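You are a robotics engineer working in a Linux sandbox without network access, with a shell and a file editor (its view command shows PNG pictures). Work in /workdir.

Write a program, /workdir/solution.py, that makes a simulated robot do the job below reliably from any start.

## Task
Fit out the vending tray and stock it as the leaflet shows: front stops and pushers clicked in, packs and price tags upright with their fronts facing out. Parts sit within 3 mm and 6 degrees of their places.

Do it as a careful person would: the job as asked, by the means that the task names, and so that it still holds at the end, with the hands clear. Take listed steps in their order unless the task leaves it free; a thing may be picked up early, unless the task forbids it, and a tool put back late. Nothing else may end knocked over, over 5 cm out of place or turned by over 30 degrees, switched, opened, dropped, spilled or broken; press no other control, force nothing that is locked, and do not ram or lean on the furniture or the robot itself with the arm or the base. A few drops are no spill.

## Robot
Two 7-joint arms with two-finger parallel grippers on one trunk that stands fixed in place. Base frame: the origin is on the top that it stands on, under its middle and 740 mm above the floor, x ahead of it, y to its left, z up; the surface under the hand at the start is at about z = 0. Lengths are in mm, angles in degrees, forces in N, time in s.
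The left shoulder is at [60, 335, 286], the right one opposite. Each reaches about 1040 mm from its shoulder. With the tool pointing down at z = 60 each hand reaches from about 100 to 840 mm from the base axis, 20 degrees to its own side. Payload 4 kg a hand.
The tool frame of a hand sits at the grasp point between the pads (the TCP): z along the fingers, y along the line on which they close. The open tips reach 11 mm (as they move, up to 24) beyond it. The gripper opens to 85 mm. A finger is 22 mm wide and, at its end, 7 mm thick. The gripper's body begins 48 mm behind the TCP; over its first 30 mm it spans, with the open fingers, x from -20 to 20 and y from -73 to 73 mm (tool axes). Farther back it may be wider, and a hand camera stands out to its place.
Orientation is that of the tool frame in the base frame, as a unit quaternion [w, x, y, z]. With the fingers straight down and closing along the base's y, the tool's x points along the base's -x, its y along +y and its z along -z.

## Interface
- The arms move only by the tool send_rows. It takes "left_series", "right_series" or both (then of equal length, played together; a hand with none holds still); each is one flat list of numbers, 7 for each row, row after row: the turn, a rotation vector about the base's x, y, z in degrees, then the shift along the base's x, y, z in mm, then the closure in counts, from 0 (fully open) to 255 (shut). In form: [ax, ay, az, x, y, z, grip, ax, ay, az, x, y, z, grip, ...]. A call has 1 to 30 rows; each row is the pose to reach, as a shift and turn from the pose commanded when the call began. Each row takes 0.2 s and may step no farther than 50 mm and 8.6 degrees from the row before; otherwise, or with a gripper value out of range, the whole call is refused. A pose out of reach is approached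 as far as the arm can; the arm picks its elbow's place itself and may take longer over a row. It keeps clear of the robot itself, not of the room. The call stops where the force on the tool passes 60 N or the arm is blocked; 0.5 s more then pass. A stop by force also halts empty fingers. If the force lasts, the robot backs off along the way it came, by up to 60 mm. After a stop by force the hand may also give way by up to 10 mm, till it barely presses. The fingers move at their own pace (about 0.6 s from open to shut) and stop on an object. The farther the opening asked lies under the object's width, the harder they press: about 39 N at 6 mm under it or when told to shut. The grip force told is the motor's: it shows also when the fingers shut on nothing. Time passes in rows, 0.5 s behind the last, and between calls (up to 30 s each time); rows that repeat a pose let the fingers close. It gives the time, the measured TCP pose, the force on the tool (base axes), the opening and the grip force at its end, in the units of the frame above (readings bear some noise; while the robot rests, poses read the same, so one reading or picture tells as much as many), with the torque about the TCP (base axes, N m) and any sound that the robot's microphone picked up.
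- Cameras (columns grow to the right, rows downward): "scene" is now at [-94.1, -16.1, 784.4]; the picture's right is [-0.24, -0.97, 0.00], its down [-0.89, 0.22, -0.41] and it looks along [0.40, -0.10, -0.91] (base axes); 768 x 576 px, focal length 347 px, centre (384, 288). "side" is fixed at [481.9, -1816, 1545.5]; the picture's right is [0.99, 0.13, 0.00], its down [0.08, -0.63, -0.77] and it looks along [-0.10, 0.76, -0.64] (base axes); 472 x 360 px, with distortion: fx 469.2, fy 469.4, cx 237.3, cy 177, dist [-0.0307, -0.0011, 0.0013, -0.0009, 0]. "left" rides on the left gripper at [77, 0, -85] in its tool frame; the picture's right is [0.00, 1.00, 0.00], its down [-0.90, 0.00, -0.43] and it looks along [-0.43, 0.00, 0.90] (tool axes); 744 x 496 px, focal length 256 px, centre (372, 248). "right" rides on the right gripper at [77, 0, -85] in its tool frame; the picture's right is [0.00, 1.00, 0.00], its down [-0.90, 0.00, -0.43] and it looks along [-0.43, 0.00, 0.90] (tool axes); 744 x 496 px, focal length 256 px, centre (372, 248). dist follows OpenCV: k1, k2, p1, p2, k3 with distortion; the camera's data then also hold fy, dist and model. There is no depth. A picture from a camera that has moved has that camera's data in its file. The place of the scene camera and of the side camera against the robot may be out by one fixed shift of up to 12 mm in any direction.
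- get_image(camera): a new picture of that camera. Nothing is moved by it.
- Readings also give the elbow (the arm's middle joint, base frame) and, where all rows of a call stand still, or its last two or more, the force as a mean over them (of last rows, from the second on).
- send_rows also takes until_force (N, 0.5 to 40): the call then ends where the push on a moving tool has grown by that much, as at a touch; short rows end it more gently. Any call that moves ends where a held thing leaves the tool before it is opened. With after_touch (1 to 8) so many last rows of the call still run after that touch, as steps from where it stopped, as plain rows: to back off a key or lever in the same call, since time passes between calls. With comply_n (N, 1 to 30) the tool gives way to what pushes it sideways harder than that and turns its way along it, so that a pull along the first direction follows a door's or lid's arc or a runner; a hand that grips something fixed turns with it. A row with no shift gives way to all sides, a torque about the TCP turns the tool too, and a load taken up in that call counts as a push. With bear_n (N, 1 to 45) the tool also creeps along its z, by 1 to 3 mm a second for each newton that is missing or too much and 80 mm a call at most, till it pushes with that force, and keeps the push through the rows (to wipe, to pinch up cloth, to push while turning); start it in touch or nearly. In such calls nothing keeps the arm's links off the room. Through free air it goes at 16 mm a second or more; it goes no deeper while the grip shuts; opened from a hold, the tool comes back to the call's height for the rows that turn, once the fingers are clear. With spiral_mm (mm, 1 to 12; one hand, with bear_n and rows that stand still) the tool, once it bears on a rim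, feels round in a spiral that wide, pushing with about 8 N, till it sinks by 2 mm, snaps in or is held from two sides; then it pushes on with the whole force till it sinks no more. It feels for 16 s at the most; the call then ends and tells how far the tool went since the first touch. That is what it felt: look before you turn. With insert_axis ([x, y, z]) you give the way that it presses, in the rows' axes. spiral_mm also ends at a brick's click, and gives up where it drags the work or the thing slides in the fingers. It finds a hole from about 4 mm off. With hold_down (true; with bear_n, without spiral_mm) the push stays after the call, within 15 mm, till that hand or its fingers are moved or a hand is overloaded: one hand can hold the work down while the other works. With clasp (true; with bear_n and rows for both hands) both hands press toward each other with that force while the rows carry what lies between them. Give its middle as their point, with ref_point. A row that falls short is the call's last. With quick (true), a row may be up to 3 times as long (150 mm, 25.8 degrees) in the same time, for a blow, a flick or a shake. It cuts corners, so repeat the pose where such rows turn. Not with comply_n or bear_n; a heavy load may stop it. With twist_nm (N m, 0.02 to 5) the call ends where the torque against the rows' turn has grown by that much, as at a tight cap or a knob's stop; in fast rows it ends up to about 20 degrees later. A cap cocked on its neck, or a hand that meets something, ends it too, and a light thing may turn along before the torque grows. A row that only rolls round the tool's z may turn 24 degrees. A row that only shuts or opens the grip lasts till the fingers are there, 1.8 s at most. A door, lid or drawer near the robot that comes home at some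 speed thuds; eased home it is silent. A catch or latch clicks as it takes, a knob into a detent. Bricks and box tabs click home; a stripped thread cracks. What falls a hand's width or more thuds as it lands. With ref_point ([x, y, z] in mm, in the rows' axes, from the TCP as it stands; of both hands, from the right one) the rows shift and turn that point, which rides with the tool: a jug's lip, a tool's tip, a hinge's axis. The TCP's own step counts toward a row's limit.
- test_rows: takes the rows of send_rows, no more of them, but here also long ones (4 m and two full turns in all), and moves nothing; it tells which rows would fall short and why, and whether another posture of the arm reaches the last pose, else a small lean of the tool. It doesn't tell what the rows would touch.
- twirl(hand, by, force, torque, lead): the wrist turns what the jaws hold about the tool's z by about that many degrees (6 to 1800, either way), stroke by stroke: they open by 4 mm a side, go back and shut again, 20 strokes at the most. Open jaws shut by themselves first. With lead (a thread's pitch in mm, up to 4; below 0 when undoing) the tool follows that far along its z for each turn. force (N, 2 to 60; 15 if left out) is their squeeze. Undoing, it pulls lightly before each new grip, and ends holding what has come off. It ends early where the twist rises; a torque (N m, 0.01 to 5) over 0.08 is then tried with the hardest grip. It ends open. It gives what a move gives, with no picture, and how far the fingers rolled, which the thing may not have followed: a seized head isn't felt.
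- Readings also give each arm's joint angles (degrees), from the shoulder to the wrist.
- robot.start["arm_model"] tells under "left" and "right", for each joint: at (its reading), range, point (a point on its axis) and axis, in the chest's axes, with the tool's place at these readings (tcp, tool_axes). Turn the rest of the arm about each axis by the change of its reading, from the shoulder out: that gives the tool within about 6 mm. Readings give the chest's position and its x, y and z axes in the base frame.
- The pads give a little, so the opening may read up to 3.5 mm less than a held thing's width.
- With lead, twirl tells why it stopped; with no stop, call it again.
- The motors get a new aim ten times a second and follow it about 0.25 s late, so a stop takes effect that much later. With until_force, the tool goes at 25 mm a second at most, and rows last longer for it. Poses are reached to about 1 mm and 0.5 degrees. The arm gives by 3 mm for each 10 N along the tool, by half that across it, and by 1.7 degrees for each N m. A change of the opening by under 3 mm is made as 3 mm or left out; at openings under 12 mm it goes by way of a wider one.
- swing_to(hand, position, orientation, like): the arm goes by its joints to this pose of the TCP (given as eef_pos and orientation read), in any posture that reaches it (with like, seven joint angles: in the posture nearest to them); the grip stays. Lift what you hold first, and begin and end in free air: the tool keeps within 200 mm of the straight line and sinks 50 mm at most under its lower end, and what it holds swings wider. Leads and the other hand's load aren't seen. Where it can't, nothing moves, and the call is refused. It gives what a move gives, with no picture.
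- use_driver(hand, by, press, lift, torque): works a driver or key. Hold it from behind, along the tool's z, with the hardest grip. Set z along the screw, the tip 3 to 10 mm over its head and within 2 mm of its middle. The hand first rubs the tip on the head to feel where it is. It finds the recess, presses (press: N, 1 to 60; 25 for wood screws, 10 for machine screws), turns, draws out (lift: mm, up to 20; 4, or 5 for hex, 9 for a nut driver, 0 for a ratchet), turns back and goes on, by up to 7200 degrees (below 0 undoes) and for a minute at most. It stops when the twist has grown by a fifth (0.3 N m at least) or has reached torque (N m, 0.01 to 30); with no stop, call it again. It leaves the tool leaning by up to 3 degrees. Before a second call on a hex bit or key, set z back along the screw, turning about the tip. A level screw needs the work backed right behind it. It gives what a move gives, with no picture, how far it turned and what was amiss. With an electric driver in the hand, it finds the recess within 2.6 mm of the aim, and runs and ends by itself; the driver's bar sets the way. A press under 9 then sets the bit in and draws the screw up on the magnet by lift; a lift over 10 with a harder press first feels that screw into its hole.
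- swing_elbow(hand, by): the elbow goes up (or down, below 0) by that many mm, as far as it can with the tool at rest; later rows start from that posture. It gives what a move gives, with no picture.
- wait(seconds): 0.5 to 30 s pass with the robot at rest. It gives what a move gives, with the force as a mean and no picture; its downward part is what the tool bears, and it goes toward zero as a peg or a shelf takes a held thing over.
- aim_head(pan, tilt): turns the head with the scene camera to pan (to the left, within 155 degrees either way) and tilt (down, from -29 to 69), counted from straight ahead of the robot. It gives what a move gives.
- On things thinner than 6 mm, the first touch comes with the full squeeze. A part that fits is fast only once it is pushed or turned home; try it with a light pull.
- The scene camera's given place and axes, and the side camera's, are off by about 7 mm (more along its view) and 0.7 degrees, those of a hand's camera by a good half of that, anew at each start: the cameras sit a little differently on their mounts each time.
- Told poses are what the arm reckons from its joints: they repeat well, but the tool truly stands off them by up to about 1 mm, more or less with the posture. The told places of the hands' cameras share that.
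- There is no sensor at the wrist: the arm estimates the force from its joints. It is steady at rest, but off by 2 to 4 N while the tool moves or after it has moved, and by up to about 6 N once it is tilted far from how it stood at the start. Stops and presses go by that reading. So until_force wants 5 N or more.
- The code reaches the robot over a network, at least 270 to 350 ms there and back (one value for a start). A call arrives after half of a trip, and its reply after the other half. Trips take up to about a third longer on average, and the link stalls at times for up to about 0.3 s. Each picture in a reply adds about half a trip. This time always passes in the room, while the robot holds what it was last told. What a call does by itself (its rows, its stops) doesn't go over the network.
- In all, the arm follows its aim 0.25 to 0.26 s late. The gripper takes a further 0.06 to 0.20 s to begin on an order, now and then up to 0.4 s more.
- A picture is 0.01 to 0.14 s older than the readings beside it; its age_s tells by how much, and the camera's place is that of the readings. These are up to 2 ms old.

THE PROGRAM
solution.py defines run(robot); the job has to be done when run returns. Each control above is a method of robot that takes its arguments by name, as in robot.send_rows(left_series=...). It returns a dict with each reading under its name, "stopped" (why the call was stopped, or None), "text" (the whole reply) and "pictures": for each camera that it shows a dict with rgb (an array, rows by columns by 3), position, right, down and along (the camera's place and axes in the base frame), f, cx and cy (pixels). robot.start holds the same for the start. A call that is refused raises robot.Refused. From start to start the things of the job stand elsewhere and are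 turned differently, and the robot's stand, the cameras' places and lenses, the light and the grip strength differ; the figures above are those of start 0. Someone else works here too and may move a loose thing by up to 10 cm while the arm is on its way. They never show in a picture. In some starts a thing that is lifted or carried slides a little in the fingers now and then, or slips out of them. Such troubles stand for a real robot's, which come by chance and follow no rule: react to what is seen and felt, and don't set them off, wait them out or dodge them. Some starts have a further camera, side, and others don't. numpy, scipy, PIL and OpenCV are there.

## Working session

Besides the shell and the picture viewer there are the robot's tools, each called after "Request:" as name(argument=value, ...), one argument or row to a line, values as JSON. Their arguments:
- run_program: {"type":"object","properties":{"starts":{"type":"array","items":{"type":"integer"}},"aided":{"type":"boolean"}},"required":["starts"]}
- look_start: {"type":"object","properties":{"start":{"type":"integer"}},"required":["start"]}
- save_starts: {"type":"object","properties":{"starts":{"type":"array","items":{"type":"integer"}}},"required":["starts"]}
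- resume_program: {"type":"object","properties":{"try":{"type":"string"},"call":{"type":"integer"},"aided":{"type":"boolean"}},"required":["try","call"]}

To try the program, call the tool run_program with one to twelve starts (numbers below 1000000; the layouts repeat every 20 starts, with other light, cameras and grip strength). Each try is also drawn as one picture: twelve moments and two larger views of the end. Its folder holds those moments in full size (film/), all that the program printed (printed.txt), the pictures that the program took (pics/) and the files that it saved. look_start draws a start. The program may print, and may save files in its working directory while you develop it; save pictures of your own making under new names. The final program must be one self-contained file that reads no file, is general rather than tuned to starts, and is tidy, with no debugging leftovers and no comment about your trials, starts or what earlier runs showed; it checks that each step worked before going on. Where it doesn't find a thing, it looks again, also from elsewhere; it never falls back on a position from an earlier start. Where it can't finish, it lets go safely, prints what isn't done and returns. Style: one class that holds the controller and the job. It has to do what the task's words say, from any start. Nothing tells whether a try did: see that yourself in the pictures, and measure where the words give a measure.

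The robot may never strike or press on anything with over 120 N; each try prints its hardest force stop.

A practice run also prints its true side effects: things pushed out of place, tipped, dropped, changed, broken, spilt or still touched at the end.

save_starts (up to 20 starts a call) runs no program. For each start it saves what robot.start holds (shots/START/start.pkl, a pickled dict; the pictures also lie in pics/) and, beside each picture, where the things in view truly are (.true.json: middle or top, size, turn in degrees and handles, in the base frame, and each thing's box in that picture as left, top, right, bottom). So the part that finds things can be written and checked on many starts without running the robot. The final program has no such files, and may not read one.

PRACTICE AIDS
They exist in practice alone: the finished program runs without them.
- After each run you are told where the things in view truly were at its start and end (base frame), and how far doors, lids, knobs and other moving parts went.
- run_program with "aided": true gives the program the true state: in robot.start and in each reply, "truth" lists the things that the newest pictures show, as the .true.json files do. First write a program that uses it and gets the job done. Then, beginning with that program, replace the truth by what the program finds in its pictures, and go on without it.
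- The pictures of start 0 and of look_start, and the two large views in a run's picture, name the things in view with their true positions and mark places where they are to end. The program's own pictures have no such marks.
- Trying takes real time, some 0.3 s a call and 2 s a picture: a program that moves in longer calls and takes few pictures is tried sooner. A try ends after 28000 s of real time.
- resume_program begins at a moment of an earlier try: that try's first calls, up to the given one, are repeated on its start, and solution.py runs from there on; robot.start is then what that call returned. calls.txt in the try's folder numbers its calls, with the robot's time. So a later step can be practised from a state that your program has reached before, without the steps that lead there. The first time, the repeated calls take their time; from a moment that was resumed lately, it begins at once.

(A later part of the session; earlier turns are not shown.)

```bash
cd /workdir; wc -l src/*; cat src/f_job.py
```

```text
   141 src/a_geom.py
   257 src/b_shapes.py
   205 src/c_vision.py
   422 src/d_parts.py
   229 src/e_plan.py
   805 src/f_job.py
  2059 total


# ---------------------------------------------------------------- the job

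HOVER, CRUISE = 55.0, 120.0
SLIDE = 9.0  # how far a part may have slid in the fingers and still be set in its place
HAVENS = {hand: [pointing_down(x, y * side, z, yaw * side) for x, y, z, yaw in (
    (-20, 765, 300, 190), (450, 600, 300, 125), (480, 430, 330, 105), (430, 200, 340, 70))]
    for hand, side in SIDE.items()}
PARKED_ARMS = {
    hand: grown(arm_boxes(hand, *arm_postures(SHOULDERS[hand], side, HAVENS[hand][0], SWIVELS[0])[1:]), 14)
    for hand, side in SIDE.items()}
ANYHOW = {hand: (0.0, None) for hand in SIDE}  # seating costs for a part that is only to be moved
HOLDER_SLOTS = [HOLDER @ shift(0, y, 4) for y in (-75, 0, 75)]
SPIRAL = np.array([radius * np.exp(2j * np.pi * radius) for radius in 0.62 * np.sqrt(np.arange(48))])


def leaflet_steps():
    """The leaflet's steps in order: for each place its part, its spot on the plate, the height that
    the part clears above and just before its seat, and whether it clicks in."""
    def place(shape, colour, x, y, clear, entry, clicks=False):
        return Record(shape=shape, colour=colour, pose=shift(x, y, PLATE), clear=clear, entry=entry,
                      clicks=clicks, part=None, name=f"{colour} {shape.name} at x {x:.0f}, y {y:.0f}")

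    return ([place(DIVIDER, "white", -8.2, y, 28, 18) for y in (-100, -40, 40, 100)]
            + [place(STOP, "blue", -71.7, y, 48, 18, True) for y in LANES.values()]
            + [place(PUSHER, "orange", 5.7, y, 48, 12, True) for y in LANES.values()]
            + [place(TAG, colour, -100.4, y, 30, 18) for colour, y in LANES.items()]
            + [place(SMALL_PACK, colour, x, LANES[colour], clear, clear - 4)
               for colour in ("purple", "teal") for x, clear in ((-21.9, 58), (-49.4, 82))]
            + [place(LARGE_PACK, "red", -35.6, 0, 82, 54)])


def new_part(shape, colour):
    prints = () if colour not in LANES else (TAG_FRONT,) if shape is TAG else (
        PACK_FRONTS[colour], PACK_BACK, PACK_SIDES)
    return Record(shape=shape, colour=colour, prints=prints, pose=None, last=None, lead=0.0,
                  hand=None, grip=None, place=None, set_aside=False, fallen=False, views=[], misses=0)


def vacate(part):
    if part.place:
        part.place.part, part.place = None, None


def unsettle(part):
    """Marks a part as one that may lie anyhow, and has to be seen anew from several sides."""
    part.fallen, part.views = True, []


def unsettled(part):
    return part.fallen and len(part.views) < 3


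def unread(part):
    return bool(part.prints) and part.lead < 4


def by_distance(parts, pose):
    return sorted(parts, key=lambda part: apart(part.pose, pose)[0])


class Stocker:
    """Controls the two arms and works through the leaflet. A step that goes wrong raises RuntimeError."""

    def __init__(self, robot):
        self.robot, self.state = robot, robot.start
        self.aims = {hand: self.tool(hand) for hand in SIDE}
        self.gaps = {hand: 85.0 for hand in SIDE}
        self.mounts, self.shunned, self.wound = {}, [], set()
        self.snapped = self.upset = False
        self.tray = self.bench = self.leaflet = None
        self.places = leaflet_steps()
        self.parts = sorted((new_part(place.shape, place.colour) for place in self.places),
                            key=lambda part: (not part.prints, -part.shape.size.prod()))

    # ------------------------------------------------------------ what is where

    def tool(self, hand):
        pose = shift(*self.state[hand + "_eef_pos"])
        pose[:3, :3] = Rotation.from_quat(np.roll(self.state[hand + "_orientation"], -1)).as_matrix()
        return pose

    def held(self, hand):
        return next((part for part in self.parts if part.hand == hand), None)

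    def standing(self, *but):
        """The parts that are known to be somewhere out of the hands."""
        return [part for part in self.parts
                if part.pose is not None and not part.hand and all(part is not other for other in but)]

    def missing(self):
        return [part for part in self.parts if part.pose is None and not part.hand]

    def fixtures(self):
        known = [(self.tray, TRAY_BOXES), (self.bench, BENCH_BOXES), (self.leaflet, LEAFLET_BOXES)]
        return np.concatenate([NO_BOXES] + [placed(pose, boxes) for pose, boxes in known if pose is not None])

    def load(self, hand):
        """The hand and what it holds, in the tool frame."""
        part = self.held(hand)
        return np.concatenate([gripper_boxes(self.state[hand + "_finger_gap"]),
                               placed(part.grip, part.shape.boxes) if part else NO_BOXES])

    def arm(self, hand):
        return arm_boxes(hand, self.state[hand + "_elbow"], apply(self.tool(hand), -HAND_LENGTH * Z))

    def obstacles(self, *but, hand=None):
        """Everything that a hand must keep off: given the hand, the other arm too."""
        boxes = [[TABLE], BODY_BOXES, self.fixtures(), part_boxes(self.standing(*but))]
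        if hand:
            boxes += [self.arm(OTHER[hand]), placed(self.tool(OTHER[hand]), self.load(OTHER[hand]))]
        return np.concatenate(boxes)

    # ------------------------------------------------------------ moving

    def series(self, hand, poses):
        """Tool poses as rows from the pose last commanded; their turns run on past half a circle."""
        aim, rows, turned = self.aims[hand], [], np.zeros(3)
        grip = np.clip(round(255 * (1 - self.gaps[hand] / 85.3)), 0, 255)
        for pose in poses:
            ways = turn_between(aim, pose) + np.outer((0, -360, 360), unit(turn_between(aim, pose)))
            turned = ways[np.argmin(np.linalg.norm(ways - turned, axis=1))]
            rows += map(float, (*turned, *(pose - aim)[:3, 3], grip))
        return {hand + "_series": rows}

    def reaches(self, hand, poses):
        """Asks the robot whether the arm can follow these poses."""
        some = poses[::-1][::1 + (len(poses) - 1) // 30][::-1]
        return f"{hand} hand would fall short" not in self.robot.test_rows(**self.series(hand, some))["text"]

    def send(self, hand, poses, **options):
        """Plays tool poses; tells whether the call was stopped."""
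        self.state = self.robot.send_rows(**self.series(hand, poses), **options)
        self.aims[hand] = self.tool(hand) if self.state["stopped"] else poses[-1]
        self.snapped |= "snap" in self.state["text"]
        for holder, part in zip(SIDE, map(self.held, SIDE)):
            if part and (self.state[holder + "_finger_gap"] < max(part.width - 6, 0.8)
                         or self.state[holder + "_finger_force"] < 3):
                part.hand, part.pose, part.last = None, None, self.tool(holder)[:3, 3]
                raise RuntimeError(f"the {part.shape.name} left the hand")
        return bool(self.state["stopped"])

    def follow(self, hand, rows):
        """Moves through free air and checks that the hand arrives; if not, it backs off the way it came."""
        start = self.tool(hand)
        for first in range(0, len(rows), 30):
            if self.send(hand, rows[first:first + 30]):
                raise RuntimeError(f"the {hand} hand was stopped: {self.state['stopped']}")
            here = self.tool(hand)
            gap, angle = apart(here, self.aims[hand])
            self.aims[hand] = between(self.aims[hand], here, 1.0 if gap > 2 or angle > 1.5 else 0.25)
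            if gap > 8 or angle > 4:
                reached = np.argmin([np.dot(apart(here, row), (1, 5)) for row in rows[:first + 30]])
                self.send(hand, in_steps([here, *[start, *rows[:reached]][:-4:-1]], 42.0, 8.0))
                self.shunned.append((hand, rows[-1]))
                self.wound.add(hand)
                raise RuntimeError(f"the {hand} hand fell short of its pose")

    def glide(self, hand, goal):
        self.follow(hand, in_steps([self.aims[hand], goal], 15.0, 8.0))

    def travel(self, hand, goal, gap=None, low=False):
        """Takes the hand to a pose by a clear route: above all the parts, or low among the known ones."""
        near, joints = max(apart(self.tool(hand), goal)) < 10, self.state[hand + "_joint angles"]
        if hand in self.wound or not near and min(joints[1], joints[5]) < 0:
            self.unwind(hand)
            near = max(apart(self.tool(hand), goal)) < 10
        load, boxes = self.load(hand), self.obstacles(hand=hand)
        if gap is not None and gap != self.gaps[hand]:
            load = np.concatenate([load, gripper_boxes(gap)])
            if not near and clearance(placed(self.tool(hand), load), boxes) < 6:
                self.glide(hand, raised(self.tool(hand), 60))
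            self.gaps[hand] = gap
        if near:
            return self.glide(hand, goal)
        for rows in routes(hand, self.aims[hand], goal, self.state[hand + "_joint angles"][6], load, boxes,
                           0 if low and not self.missing() else CRUISE):
            if self.reaches(hand, rows):
                return self.follow(hand, rows)
        self.shunned.append((hand, goal))
        self.wound.add(hand)
        raise RuntimeError(f"no clear way for the {hand} hand")

    def feel(self, hand, goal, force, length=3.0):
        """Moves straight toward a pose until the hand meets something; tells whether it did."""
        steps = in_steps([self.aims[hand], goal], length, 3.0)
        return any(self.send(hand, steps[first:first + 30], until_force=force)
                   for first in range(0, len(steps), 30))

    def set_gap(self, hand, gap):
        self.gaps[hand] = gap
        self.send(hand, [self.aims[hand]] * 2)
        return self.state[hand + "_finger_gap"]

    def park(self, hand):
        """Takes a hand out of the other's way."""
        if apart(self.tool(hand), HAVENS[hand][0])[0] > 20:
            self.travel(hand, HAVENS[hand][0])

    def unwind(self, hand):
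        """Swings an arm that has turned over, or met a joint's end, back into its usual posture."""
        self.wound.discard(hand)
        here = self.tool(hand)
        self.feel(hand, raised(here, max(280 - here[2, 3], 0)), 15, 6.0)
        for goal in HAVENS[hand] if self.tool(hand)[2, 3] > 200 else ():
            with contextlib.suppress(self.robot.Refused):
                self.state = self.robot.swing_to(
                    hand=hand, position=goal[:3, 3].tolist(),
                    orientation=np.roll(Rotation.from_matrix(goal[:3, :3]).as_quat(), 1).tolist(),
                    like=arm_postures(SHOULDERS[hand], SIDE[hand], goal, SWIVELS[0])[0].tolist())
                break
        self.aims[hand] = self.tool(hand)

    # ------------------------------------------------------------ looking

    def look(self, camera):
        view = make_view(self.robot.get_image(camera=camera)["pictures"][camera])
        view.hand, view.camera, view.bench = camera, view.told @ self.mounts.get(camera, np.eye(4)), self.bench
        hands = {hand: placed(self.tool(hand), gripper_boxes(self.state[hand + "_finger_gap"])) for hand in SIDE}
        own = hands.pop(camera, NO_BOXES)[:-3]
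        view.screens = np.concatenate([own, *hands.values(), BODY_BOXES, *map(self.arm, SIDE)])
        view.blind = box_mask(view, grown(own, 3))
        return view

    def find_tray(self):
        """The tray's rough pose, from the head."""
        for pan, tilt in ((0, 62), (-25, 55), (25, 55), (0, 45)):
            self.state = self.robot.aim_head(pan=pan, tilt=tilt)
            view = self.look("scene")
            score, pose = match_tray(view, (350, 0), 300, range(-30, 31, 3), 3.0)
            if score > 0.4:
                return view, fit_lines(view, STRIPES, pose, np.array([5, 5, 0.1, 0.1, 0.1, 2]), reaches=(3, 2))[0]
        raise RuntimeError("the tray is not to be seen")

    def survey(self):
        """Finds the tray, sets the cameras right by it, and finds the leaflet and all the parts."""
        for hand in SIDE:
            self.park(hand)
        scene, self.tray = self.find_tray()
        self.leaflet = find_leaflet(scene, self.tray)[1]
        x, y = self.tray[:2, 3]
        over_tray, beside = [scene], []
        for hand, side in SIDE.items():
            used = []
            for height, slant in ((380, 0.1), (230, 0.15), (155, 0.3), (230, 0.25)):
                over_tray += self.view_of((x, y), height, used, slant, [hand])
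            for there in (x + 100, x - 100):
                beside += self.view_of((there, y + side * 280), 360, [])
        sightings, yaw = [], heading(self.tray, DIVIDER)
        for view in over_tray:
            pose = match_tray(view, (x, y), 30, [yaw], 1.5)[1]
            _, edges, count = fit_lines(view, STRIPES, pose, np.array([5, 5, 8, 1, 1, 2]), reaches=(6, 4, 2))
            sightings += [(view, edges)] * (count > 40)
        if any(sum(view.hand == hand for view, _ in sightings) < 2 for hand in SIDE):
            raise RuntimeError("the hand cameras do not show the tray")
        self.tray, self.mounts = calibrate(sightings, self.tray)
        for view in over_tray + beside:
            view.camera, view.bench = view.told @ self.mounts.get(view.hand, np.eye(4)), self.tray
        self.bench = fit_lines(over_tray[1], FRAME, self.tray, np.array([2, 2, 0.1, 0.1, 0.1, 2]))[0]
        self.leaflet = find_leaflet(scene, self.bench)[1]
        self.account(over_tray + beside)

    def note(self, part, found):
        """Takes over a fit; which way round a print is stays as it was unless the fit shows it better."""
        pose = found.pose
        known = part.pose is not None and difference(part.shape, pose, part.pose)[1] < 30
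        if known and (not part.prints or found.lead < min(part.lead, 6)):
            pose = min((pose @ flip for flip in part.shape.alike), key=lambda way: apart(way, part.pose)[1])
        part.pose, part.lead = pose, max(found.lead, part.lead if known else 0)
        part.last = pose[:3, 3]

    def seek(self, views, part, hints):
        """Finds a part in these views, or marks it as missing.

        A fallen part may lie anyhow, so its earlier views from other sides count too, as long as they agree."""
        scene = self.standing(part), self.fixtures()
        found = sought(views, part, *scene, hints)
        if found.merit <= LIKELY:
            part.pose = None
            return
        if part.fallen:
            view, middle = (best_views(views, part, found.pose) or views)[0], apply(found.pose, part.shape.middle)
            ray = unit(view.camera[:3, 3] - middle)
            earlier = [other for other in part.views if unit(other.camera[:3, 3] - middle) @ ray < np.cos(np.radians(15))]
            part.views = [view]
            if earlier and part.pose is not None:
                joint = fit_crossed([view] + earlier[-4:], part, found.pose, *scene)
< truncated lines 297-517 >
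        try:
            if grasps.depth[plan.grasp] < 8:
                self.feel(hand, raised(plan.tool, 14), 9)
                self.feel(hand, raised(plan.tool, -5), 7, 2.0)
                spare = tip_reach(grasps.width[plan.grasp]) - tip_reach(plan.opening) - 0.5
                self.glide(hand, raised(self.tool(hand), max(spare, 0)))
            else:
                self.feel(hand, plan.tool, 9, 4.0)
            if (self.tool(hand) - plan.tool)[2, 3] > 3.5:
                raise RuntimeError("the fingers met something on their way down")
            self.grip(hand, plan.part, plan.grasp, plan.pose)
        except RuntimeError:
            self.shunned.append((hand, plan.tool))
            plan.part.misses += 1
            unsettle(plan.part)
            raise
        plan.part.misses, plan.part.fallen = 0, False
        self.glide(hand, raised(self.tool(hand), 45))
        return plan

    def hand_over(self, part, seatings):
        """Passes the held part to the other hand."""
        giver, taker, grasps, width = part.hand, OTHER[part.hand], part.shape.grasps, part.width
        way = self.transfer(part, giver, inverse(part.grip), width, seatings)
        if np.isinf(way.cost):
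            raise RuntimeError(f"the {part.shape.name} cannot be handed over as it is held")
        self.travel(giver, way.meeting @ inverse(part.grip), low=True)
        pose = self.tool(giver) @ part.grip
        goal = pose @ grasps.pose[way.grasp]
        self.travel(taker, goal @ shift(z=-60), min(grasps.width[way.grasp] + 16, 85))
        try:
            self.glide(taker, goal @ shift(z=-30))
            if self.feel(taker, goal, 9):
                raise RuntimeError("the taking hand met something")
            self.grip(taker, part, way.grasp, pose)
        except RuntimeError:
            self.glide(taker, goal @ shift(z=-80))
            raise
        self.set_gap(giver, min(width + 12, 85))
        self.glide(giver, self.tool(giver) @ shift(z=-70))
        self.park(giver)

    def let_go(self, hand):
        part = self.held(hand)
        part.hand, part.pose = None, self.tool(hand) @ part.grip
        part.last = part.pose[:3, 3]
        self.set_gap(hand, min(part.width + 8, 85))
        self.glide(hand, raised(self.tool(hand), 45))

    def put_down(self, hand):
        """Sets the held part down on a free spot of the table, upright if the grip allows it."""
        part, here = self.held(hand), self.tool(hand)
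        ways = np.array([rest @ flip @ inverse(part.grip) for rest in part.shape.rests for flip in part.shape.alike])
        depth = -corners(placed(ways, gripper_boxes(part.width)))[..., 2].min((1, 2))
        way = ways[np.argmin(lean_of(ways) + 5 * np.maximum(depth, 0) - 25 * ((ways @ part.grip)[:, 2, 2] > 0.9))]
        tools = np.array([self.bench @ shift(x, y) @ turn("z", yaw) @ way for x in range(-120, 281, 40)
                          for y in range(-520, 521, 40) for yaw in range(0, 360, 60)])
        spots = tools @ part.grip
        cost = reach_cost(hand, tools) + self.shunning(hand, tools) + 2 * ramp(spots[:, 0, 3], 340, 180)
        cost += np.linalg.norm((tools - here)[:, :2, 3], axis=1) / 400
        cost += 2 * (np.linalg.norm(spots[:, :2, 3] - part.last[:2], axis=1) < 70)
        boxes = self.obstacles(hand=hand)[1:]
        cost += tightness(clearance(placed(tools, self.load(hand)), boxes), 8, 30)
        cost += tightness(clearance(placed(spots, part.shape.boxes), boxes, 80.0), 10, 80)
        goal = tools[np.argmin(cost)]
        self.travel(hand, raised(goal, 45), low=True)
        self.feel(hand, raised(goal, -25), 7, 2.5)
        self.let_go(hand)
        part.set_aside = True

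    def drag(self, part):
        """Draws a part that cannot be grasped away from what lies round it, with the shut fingers on its top."""
        own, boxes = placed(part.pose, part.shape.boxes), self.obstacles(part)
        low, high = corners(own)[..., 2].min(), corners(own)[..., 2].max()
        spot = apply(part.pose, part.shape.middle)
        tools = np.array([shift(*spot[:2], high) @ turn("z", yaw) @ turn("y", 180 + lean) @ shift(z=-tip_reach(0))
                          for yaw in range(0, 360, 30) for lean in (0, -25, 25)])
        beside, options = boxes[corners(boxes)[..., 2].max(1) > low + 3], []
        for length, way, hand in itertools.product((12, 25, 45), CIRCLE, SIDE):
            path = np.array([shift(*share * length * way) for share in np.linspace(0, 1, 5)])
            room = clearance(placed(path, own), beside)
            if room.min() > min(room[0], 0) - 1:
                hands = placed(path[::2, None] @ tools, gripper_boxes(0))
                gaps = clearance(hands, np.concatenate([boxes, PARKED_ARMS[OTHER[hand]]]), 8.0).min(0)
                cost = (reach_cost(hand, path[::4, None] @ tools).mean(0) + tightness(gaps, 0.8, 6)
                        + lean_of(tools) / 25 - room[-1] / 5 + self.shunning(hand, tools))
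                options.append(Record(cost=cost.min(), hand=hand, tool=tools[cost.argmin()], move=path[-1]))
        best = min(options, key=lambda option: option.cost, default=None)
        if not best or np.isinf(best.cost):
            raise RuntimeError(f"the {part.shape.name} can neither be grasped nor drawn clear")
        hand = best.hand
        self.park(OTHER[hand])
        self.travel(hand, raised(best.tool, 30), 0.0)
        self.feel(hand, shift(z=low - high) @ best.tool, 7, 2.0)
        self.feel(hand, shift(z=-2.5) @ best.move @ self.aims[hand], 18)
        self.glide(hand, raised(self.tool(hand), 50))
        self.shunned.append((hand, best.tool))
        part.pose, part.last, part.misses = None, spot + best.move[:3, 3], 0

    def move_aside(self, part):
        """Takes a part to a free spot of the table, after whatever keeps the fingers from it."""
        first = part
        for _ in range(10):
            plan = self.plan(first, ANYHOW)
            if np.isinf(plan.cost):
                first = (self.blockers(first, plan.pose) or [part])[0]
                if first is part:
                    break
            else:
                vacate(first)
                self.put_down(self.pick(plan, ANYHOW).hand)
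                if first is part:
                    return
                first = part
        vacate(part)
        self.drag(part)

    def free_hands(self):
        """Lifts both hands clear and sets down what they hold; a part that is stuck is left where it is."""
        for hand in sorted(SIDE, key=lambda hand: bool(self.held(hand))):
            here = self.tool(hand)
            if here[2, 3] < 140 and self.feel(hand, raised(here, 50), 14, 5.0) and self.held(hand):
                self.let_go(hand)
            if self.held(hand):
                self.park(OTHER[hand])
                self.put_down(hand)

    # ------------------------------------------------------------ seating

    def stir(self, hand, goal):
        """Rubs the held part round a widening spiral on what it rests on; tells whether it dropped."""
        start = (self.tool(hand) - goal)[:3, 3]
        for arc in np.split(SPIRAL, 8):
            stopped = self.send(hand, [shift(*start + (spot.real, spot.imag, -3.5)) @ goal for spot in arc])
            here = (self.tool(hand) - goal)[:3, 3]
            if here[2] < start[2] - 1.6 or stopped or self.snapped:
                self.send(hand, [shift(*here) @ goal])
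                return not stopped
        self.send(hand, [shift(*start) @ goal] * 2)
        return False

    def lower(self, hand, goal, place):
        """Lowers the held part by feel; gives the height over its seat at which it comes to rest."""
        touched = self.feel(hand, raised(goal, place.entry), 8, 4.0)
        for _ in range(5):
            if not touched:
                self.feel(hand, shift(*(self.aims[hand] - goal)[:2, 3], -5) @ goal, 7, 1.5 if place.entry < 30 else 3.0)
            seated = (self.tool(hand) - goal)[2, 3] < (2.6 if place.clicks else SLIDE)
            if seated or self.snapped or place.shape in PACKS or not self.stir(hand, goal):
                break
            touched = False
        return (self.tool(hand) - goal)[2, 3]

    def press(self, hand):
        """Pushes down, harder step by step, until the part is heard to snap in or the fingers slide."""
        start, rest, force = self.tool(hand), self.state[hand + "_wrist_force"][2], 0.0
        for wanted in (12, 19, 26, 33, 40, 47):
            if self.snapped or (start - self.tool(hand))[2, 3] > SLIDE:
                break
            aim = self.aims[hand]
            if self.send(hand, in_steps([aim, raised(aim, -0.45 * max(wanted - force, 1))], 3.0, 3.0)):
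                break
            force = self.state[hand + "_wrist_force"][2] - rest
        self.send(hand, [shift(*(self.tool(hand) - self.aims[hand])[:3, 3]) @ self.aims[hand]])

    def confirm(self, hand, part, place):
        """Checks from a little to one side that the part just let go sits in its place."""
        here = self.tool(hand)
        inward = np.sign((self.tray - here)[:3, 3] @ here[:3, 1])
        self.travel(hand, raised(here @ shift(y=45 * inward), 20), low=True)
        view = self.look(hand)
        self.track_tray(view)
        fault = self.fault([view], part, place)
        if fault:
            unsettle(part)
            self.seek([view], part, [part.pose])
            raise RuntimeError(f"the {part.shape.name} {fault}")

    def seat(self, part, place, seatings):
        """Sets the held part in its place; it is seated once it is heard to click, or seen to sit right."""
        hand, self.snapped = part.hand, False
        target = seatings[hand][1][part.grasp] @ inverse(part.grip)
        self.travel(hand, raised(self.tray @ target, place.clear), low=True)
        self.track_tray(self.look(hand))
        goal = self.tray @ target
        self.glide(hand, raised(goal, place.clear - 2))
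        if self.lower(hand, goal, place) > SLIDE + 4 * place.clicks and not self.snapped:
            raise RuntimeError(f"the {part.shape.name} does not go into its place")
        if place.clicks:
            self.press(hand)
            if not self.snapped:
                raise RuntimeError(f"the {part.shape.name} does not click in")
            part.place, place.part = place, part
        self.let_go(hand)
        if not place.clicks:
            self.confirm(hand, part, place)
        part.pose, part.place, place.part = self.tray @ place.pose, place, part

    # ------------------------------------------------------------ the leaflet's steps

    def loose(self):
        return [part for part in self.standing() if not part.place]

    def bring(self, place):
        """Seats the part that is easiest to bring to this place, unless something has to be moved aside first:
        what has strayed onto the tray, is in the fingers' way, stands awkwardly or does not show its print."""
        strays = [part for part in self.loose() if box_distance(
            apply(part.pose, part.shape.middle) * (1, 1, 0), placed(self.tray, TRAY_BOXES[1:2])) < 1]
        if strays:
            return self.move_aside(strays[0])
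        parts = [part for part in self.loose() if (part.shape, part.colour) == (place.shape, place.colour)]
        if not parts:
            raise RuntimeError(f"no {place.colour} {place.shape.name} is to be found")
        seatings = self.seatings(parts[0], place)
        if all(np.isinf(costs).all() for costs, _ in seatings.values()):
            seat = self.tray @ place.pose
            return self.move_aside((self.blockers(parts[0], seat) or by_distance(self.loose(), seat))[0])
        plan = min((self.plan(part, seatings) for part in parts), key=lambda plan: plan.cost)
        if plan.cost >= (np.inf if plan.part.set_aside else self.plan(plan.part, ANYHOW).cost + 7.5):
            return self.move_aside(plan.part)
        plan = self.pick(plan, seatings)
        if unread(plan.part) and not plan.part.set_aside:
            return self.put_down(plan.hand)
        if plan.handed:
            self.hand_over(plan.part, seatings)
        return self.seat(plan.part, place, seatings)

    def attempt(self, name, step, tries):
        """Tries a step anew after each setback; tells whether it worked."""
        for _ in range(tries):
            try:
                step()
                return True
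            except (RuntimeError, self.robot.Refused) as setback:
                print(f"{name}: {setback}")
                self.upset = True
        return False

    def fill(self):
        """Works on the first open place; after a setback the hands are freed and the parts found again first."""
        if self.upset or self.missing():
            self.free_hands()
            self.search()
            if any(place.part and place.shape in PACKS for place in self.places):
                self.inspect()
            self.upset = False
        for part in filter(unsettled, self.loose()):
            self.study(part, unsettled, [direction(part.last - view.camera[:3, 3]) for view in part.views])
        for place in self.open_places()[:1]:
            self.bring(place)

    def inspect(self):
        """Looks the tray over; a part that two pairs of views show amiss gives up its place."""
        suspects = [place for place in self.places if place.part and not place.clicks]
        for height in (290, 260):
            used = [90.0, -90.0]
            views = [view for _ in range(2) for view in self.view_of(apply(self.tray, (-40, 0, 0)), height, used, 0.4)]
            for view in views:
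                self.track_tray(view)
            suspects = [place for place in suspects if views and self.fault(views, place.part, place)]
            if not suspects:
                return
        for part in [place.part for place in suspects]:
            print(f"{part.place.name}: it does not sit right")
            vacate(part)
            unsettle(part)
            self.seek(views, part, [part.pose])

    def withdraw(self):
        self.free_hands()
        for hand in SIDE:
            self.park(hand)

    def open_places(self):
        return [place for place in self.places if not place.part]

    def stock(self):
        """Fills the open places in the leaflet's order; tells whether all are filled."""
        for _ in range(4 * len(self.places)):
            if not self.open_places():
                return True
            if not self.attempt(self.open_places()[0].name, self.fill, 12):
                break
        return False

    def work(self):
        for _ in range(3 if self.attempt("Survey", self.survey, 3) else 0):
            if not self.stock() or not self.attempt("Inspection", self.inspect, 2) or not self.open_places():
                break
        self.attempt("Withdrawing", self.withdraw, 4)
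        undone = "; ".join(place.name for place in self.open_places())
        print(f"Not done: {undone}" if undone else "The tray is fitted out and stocked.")


def run(robot):
    Stocker(robot).work()
```

```bash
cd /workdir; sed -n 290,520p src/f_job.py
```

```text
                    found, part.views = joint, [view] + earlier[-4:]
        self.note(part, found)

    def account(self, views):
        for part in self.missing():
            self.seek(views, part, [self.bench @ slot for slot in HOLDER_SLOTS] if part.shape is TAG else [])

    def refresh(self, view, focus=None):
        """Checks the loose parts in view against the picture; those near the focus are measured anew."""
        for part in sorted(self.standing(), key=lambda part: part is not focus):
            if part is focus:
                middle = shift(*apply(part.pose, part.shape.middle))
                self.seek([view], part, [part.pose, middle @ turn("z", 180) @ inverse(middle) @ part.pose])
            elif not part.place and best_views([view], part, part.pose):
                away = np.linalg.norm(part.pose[:2, 3] - view.camera[:2, 3])
                if away < 0.9 * view.camera[2, 3] + 40:
                    found = judge([view], part, [part.pose], self.standing(part), self.fixtures())
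                    if found.share > 0.6 and found.merit < 0.3:
                        part.pose = None
                    elif found.share > 0.8 and found.merit > SURE and view.camera[2, 3] < 260:
                        self.note(part, found)
        self.account([view])

    def view_of(self, spot, height, used, slant=0.15, hands=tuple(SIDE)):
        """Looks down on a spot from a side that is not among the directions used before."""
        options = np.array(list(itertools.product(np.arange(-150.0, 181.0, 30.0), {height, min(height, 290)},
                                                  {slant, max(slant, 0.3), 0.5})))
        tools = np.array([pointing_down(*spot[:2], z, yaw) @ shift(back * z - 77, 0, 85) for yaw, z, back in options])
        yaws = options[:, 0]
        boxes = np.concatenate([self.obstacles(), *PARKED_ARMS.values()])
        cost = tightness(hand_clearance(tools, np.full(len(yaws), 85.0), boxes, 30.0), 10, 30)
        cost += (options - (0, height, slant)) @ (0, -0.015, 2) + sum(2.0 * (np.abs(wrap(yaws - yaw)) < 70) for yaw in used)
        costs = {hand: cost + reach_cost(hand, tools) + self.shunning(hand, tools)
                 + np.linalg.norm(self.tool(hand)[:2, 3] - spot[:2]) / 400
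                 - 0.1 * tools[:, :3, 0] @ self.tool(hand)[:3, 0] for hand in hands}
        hand = min(costs, key=lambda hand: costs[hand].min())
        if np.isinf(costs[hand].min()):
            return []
        used.append(yaws[costs[hand].argmin()])
        self.park(OTHER[hand])
        self.travel(hand, tools[costs[hand].argmin()], 85.0)
        return [self.look(hand)]

    def search(self):
        """Looks for the missing parts: where they were last, then from the head, then all over the table."""
        x, y = self.tray[:2, 3]
        spots = [(part.last, height) for height in (300, 330) for part in self.missing() if part.last is not None]
        spots += [None] + [(np.array([there, y + dy]), 400) for dy in (0, 260, -260, 480, -480)
                           for there in (170, x + 130)]
        views, used = [], []
        for part in self.missing():
            unsettle(part)
        for spot in spots:
            if not self.missing():
                return
            if spot is None:
                for hand in SIDE:
                    self.park(hand)
            seen = self.view_of(*spot, used) if spot else [self.look("scene")]
            for view in seen:
                self.refresh(view)
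            views += seen
            used = used[-1:]
            self.account(views)

    def study(self, part, unsure, used):
        """Looks at a part from sides other than the used ones for as long as it is unsure."""
        for _ in range(3):
            for view in self.view_of(part.last, 250, used, 0.45) if unsure(part) else ():
                known = part.pose
                self.refresh(view, part)
                part.pose = known if part.pose is None else part.pose

    def track_tray(self, view):
        """Measures the tray anew in a close view, as it has some play in its frame."""
        held = [placed(self.tool(hand), self.load(hand)[len(gripper_boxes(0)):]) for hand in SIDE]
        boxes = np.concatenate([part_boxes(self.standing()), self.fixtures(), *held])
        pose, _, count = fit_lines(view, STRIPES, self.tray, np.array([2, 2, 0.01, 0.01, 0.01, 0.4]), boxes, (5, 3, 2))
        if count >= 12:
            self.tray = shift(*pose[:2, 3]) @ turn("z", heading(pose, DIVIDER))
            for place in self.places:
                if place.part:
                    place.part.pose = self.tray @ place.pose

    def fault(self, views, part, place):
        """What these views show to be wrong with a part in its place, if anything."""
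        seat = self.tray @ place.pose
        found = seat_fit(views, part, seat, self.standing(part), self.fixtures())
        gap, angle = difference(part.shape, found.pose, seat)
        if found.share < 0.3:
            return None
        if found.merit < 0.45:
            return "is not in its place"
        if gap > 2.2 or angle > 4.5:
            return f"is off by {gap:.1f} mm and {angle:.1f} degrees"
        if part.prints and found.lead > 6 and apart(found.pose, seat)[1] > 90:
            return "faces the wrong way"
        return None

    # ------------------------------------------------------------ planning

    def shunning(self, hand, tools):
        """Extra cost for tool poses like those that have gone wrong."""
        return sum(3.0 * akin(tools, pose, 30, 16) for who, pose in self.shunned if who == hand)

    def costs_at(self, hand, part, pose, rise, extras, gone=()):
        boxes = np.concatenate([self.obstacles(part, *gone), PARKED_ARMS[OTHER[hand]]])
        cost, opening = grasp_costs(hand, part, pose, boxes, rise, extras)
        return cost + self.shunning(hand, pose @ part.shape.grasps.pose), opening

    def blockers(self, part, pose):
        """The fewest movable parts that have to go before a hand can hold this part at this pose, tallest first."""
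        def possible(gone):
            return any(np.isfinite(self.costs_at(hand, part, pose, HOVER, (8,), gone)[0]).any() for hand in SIDE)

        near = [other for other in by_distance(self.standing(part), pose)
                if apart(other.pose, pose)[0] < 220 and not (other.place and other.place.clicks)]
        for spared in near[::-1] if possible(near) else ():
            fewer = [other for other in near if other is not spared]
            near = fewer if possible(fewer) else near
        return sorted(near if possible(near) else [], key=lambda other: -apply(other.pose, other.shape.points)[:, 2].max())

    def bearing(self, part):
        """The pose to grasp a part at: level if it leans only a little."""
        level = resting(part, part.pose, self.fixtures())
        gap, angle = apart(level, part.pose)
        return level if gap < 7 and angle < 12 else part.pose

    def seatings(self, part, place):
        """For each hand: the cost of each grasp at the place, and the part's pose there."""
        ways = np.array([place.pose @ flip for flip in (part.shape.alike[:1] if part.prints else part.shape.alike)])
        found = {}
        for hand in SIDE:
            costs = np.array([self.costs_at(hand, part, self.tray @ way, place.clear, (8,))[0] for way in ways])
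            found[hand] = costs.min(0) + seating_costs(part), ways[costs.argmin(0)]
        return found

    def transfer(self, part, giver, first, width, seatings):
        """The best grasp for the other hand to take the part over with, and where."""
        grasps, (x, y) = part.shape.grasps, self.tray[:2, 3]
        cost = seatings[OTHER[giver]][0] + hold_costs(part)
        which = np.argsort(cost)[:min(60, np.isfinite(cost).sum())]
        cost = cost[which] + tightness(hands_apart(first, width, grasps.pose[which], grasps.width[which]), 4, 14)
        spots = [(380, y + SIDE[giver] * 230, 190), (380, y - SIDE[giver] * 230, 190),
                 (x + 50, 0, 220), (x + 50, 0, 300)]
        best = Record(cost=np.inf)
        for k in np.argsort(cost)[:4]:
            if cost[k] + 0.5 < best.cost:
                extra, pose = meeting_place(giver, first, grasps.pose[which[k]], spots, self.obstacles(part))
                if cost[k] + extra < best.cost:
                    best = Record(cost=cost[k] + extra, grasp=which[k], meeting=pose)
        return best

    def plan(self, part, seatings, present=None):
        """The best way to pick this part up for its place, by one hand alone or to be handed over."""
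        pose, grasps, options, picks = self.bearing(part), part.shape.grasps, [], {}
        tools = pose @ grasps.pose
        for hand in SIDE:
            cost, opening = self.costs_at(hand, part, pose, HOVER, (14, 8))
            cost += hold_costs(part) + np.linalg.norm(self.tool(hand)[:2, 3] - pose[:2, 3]) / 1000
            if hand == present:
                cost -= 0.5 * akin(tools, self.tool(hand), np.inf, 25) + 0.5 * akin(tools, self.tool(hand), 20, 12)
            picks[hand] = cost, opening
            options += [(np.min(cost + seatings[hand][0]), hand, np.argmin(cost + seatings[hand][0]), False)]
        for hand, (cost, _) in picks.items():
            left = cost.copy()
            for _ in range(10):
                k = np.argmin(left)
                if left[k] + 5 >= min(options)[0]:
                    break
                options += [(cost[k] + 4 + self.transfer(part, hand, grasps.pose[k], grasps.width[k], seatings).cost,
                             hand, k, True)]
                left[akin(tools, tools[k], 12, 13)] = np.inf
        cost, hand, k, handed = min(options)
        return Record(cost=cost if part.misses < 3 else np.inf, part=part, pose=pose, hand=hand, grasp=k,
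                      tool=tools[k], handed=handed, opening=picks[hand][1][k])

    # ------------------------------------------------------------ handling

    def approach(self, plan, seatings):
        """Brings a hand over a part, looking first from above everything and then from close by."""
        part, close, to_read = plan.part, False, seatings is not ANYHOW
        for _ in range(7):
            if np.isinf(plan.cost):
                raise RuntimeError(f"the {part.shape.name} cannot be grasped where it is")
            height = HOVER if close else max(HOVER, CRUISE + 25 - plan.tool[2, 3])
            self.park(OTHER[plan.hand])
            self.travel(plan.hand, raised(plan.tool, height), plan.opening, close)
            self.refresh(self.look(plan.hand), part)
            if to_read and height == HOVER and not self.missing():
                self.study(part, unread, [direction(part.pose[:, 0]) + way for way in (90, -90)])
                to_read = False
            if self.missing():
                raise RuntimeError(f"a {self.missing()[0].shape.name} is not where it was")
            plan = self.plan(part, seatings, plan.hand)
            gap, angle = apart(self.tool(plan.hand), raised(plan.tool, height))
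            close = np.isfinite(plan.cost) and gap < 30 and angle < 20
            if close and height == HOVER:
                return plan
        unsettle(part)
        raise RuntimeError(f"the {part.shape.name} does not stay in one place")

    def grip(self, hand, part, k, pose):
        """Shuts the fingers on a part that stands at pose, gently on a pack, and checks the hold."""
        grasps = part.shape.grasps
        width, opening = grasps.width[k], self.gaps[hand]
        gap = self.set_gap(hand, width - 3 if part.shape in PACKS else max(width - 10, 0))
        if not max(width - 4, 1) < gap < width + 1.8 or self.state[hand + "_finger_force"] < 4:
            self.set_gap(hand, opening)
            raise RuntimeError(f"the fingers closed to {gap:.1f} mm on a {part.shape.name} {width:.0f} mm wide")
        grip = inverse(self.tool(hand)) @ pose
        nominal = inverse(grasps.pose[k])
        part.grip = shift(*(apply(grip, grasps.contact[k]) - apply(nominal, grasps.contact[k])) * (1, 0, 1)) @ nominal
        part.hand, part.width, part.grasp = hand, width, k

    def pick(self, plan, seatings):
        """Picks a part up; gives the plan as it stands after the close look."""
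        plan = self.approach(plan, seatings)
        hand, grasps = plan.hand, plan.part.shape.grasps
        self.travel(hand, raised(plan.tool, HOVER - 4), plan.opening, True)
        try:
            if grasps.depth[plan.grasp] < 8:
                self.feel(hand, raised(plan.tool, 14), 9)
                self.feel(hand, raised(plan.tool, -5), 7, 2.0)
                spare = tip_reach(grasps.width[plan.grasp]) - tip_reach(plan.opening) - 0.5
                self.glide(hand, raised(self.tool(hand), max(spare, 0)))
            else:
                self.feel(hand, plan.tool, 9, 4.0)
            if (self.tool(hand) - plan.tool)[2, 3] > 3.5:
                raise RuntimeError("the fingers met something on their way down")
            self.grip(hand, plan.part, plan.grasp, plan.pose)
```

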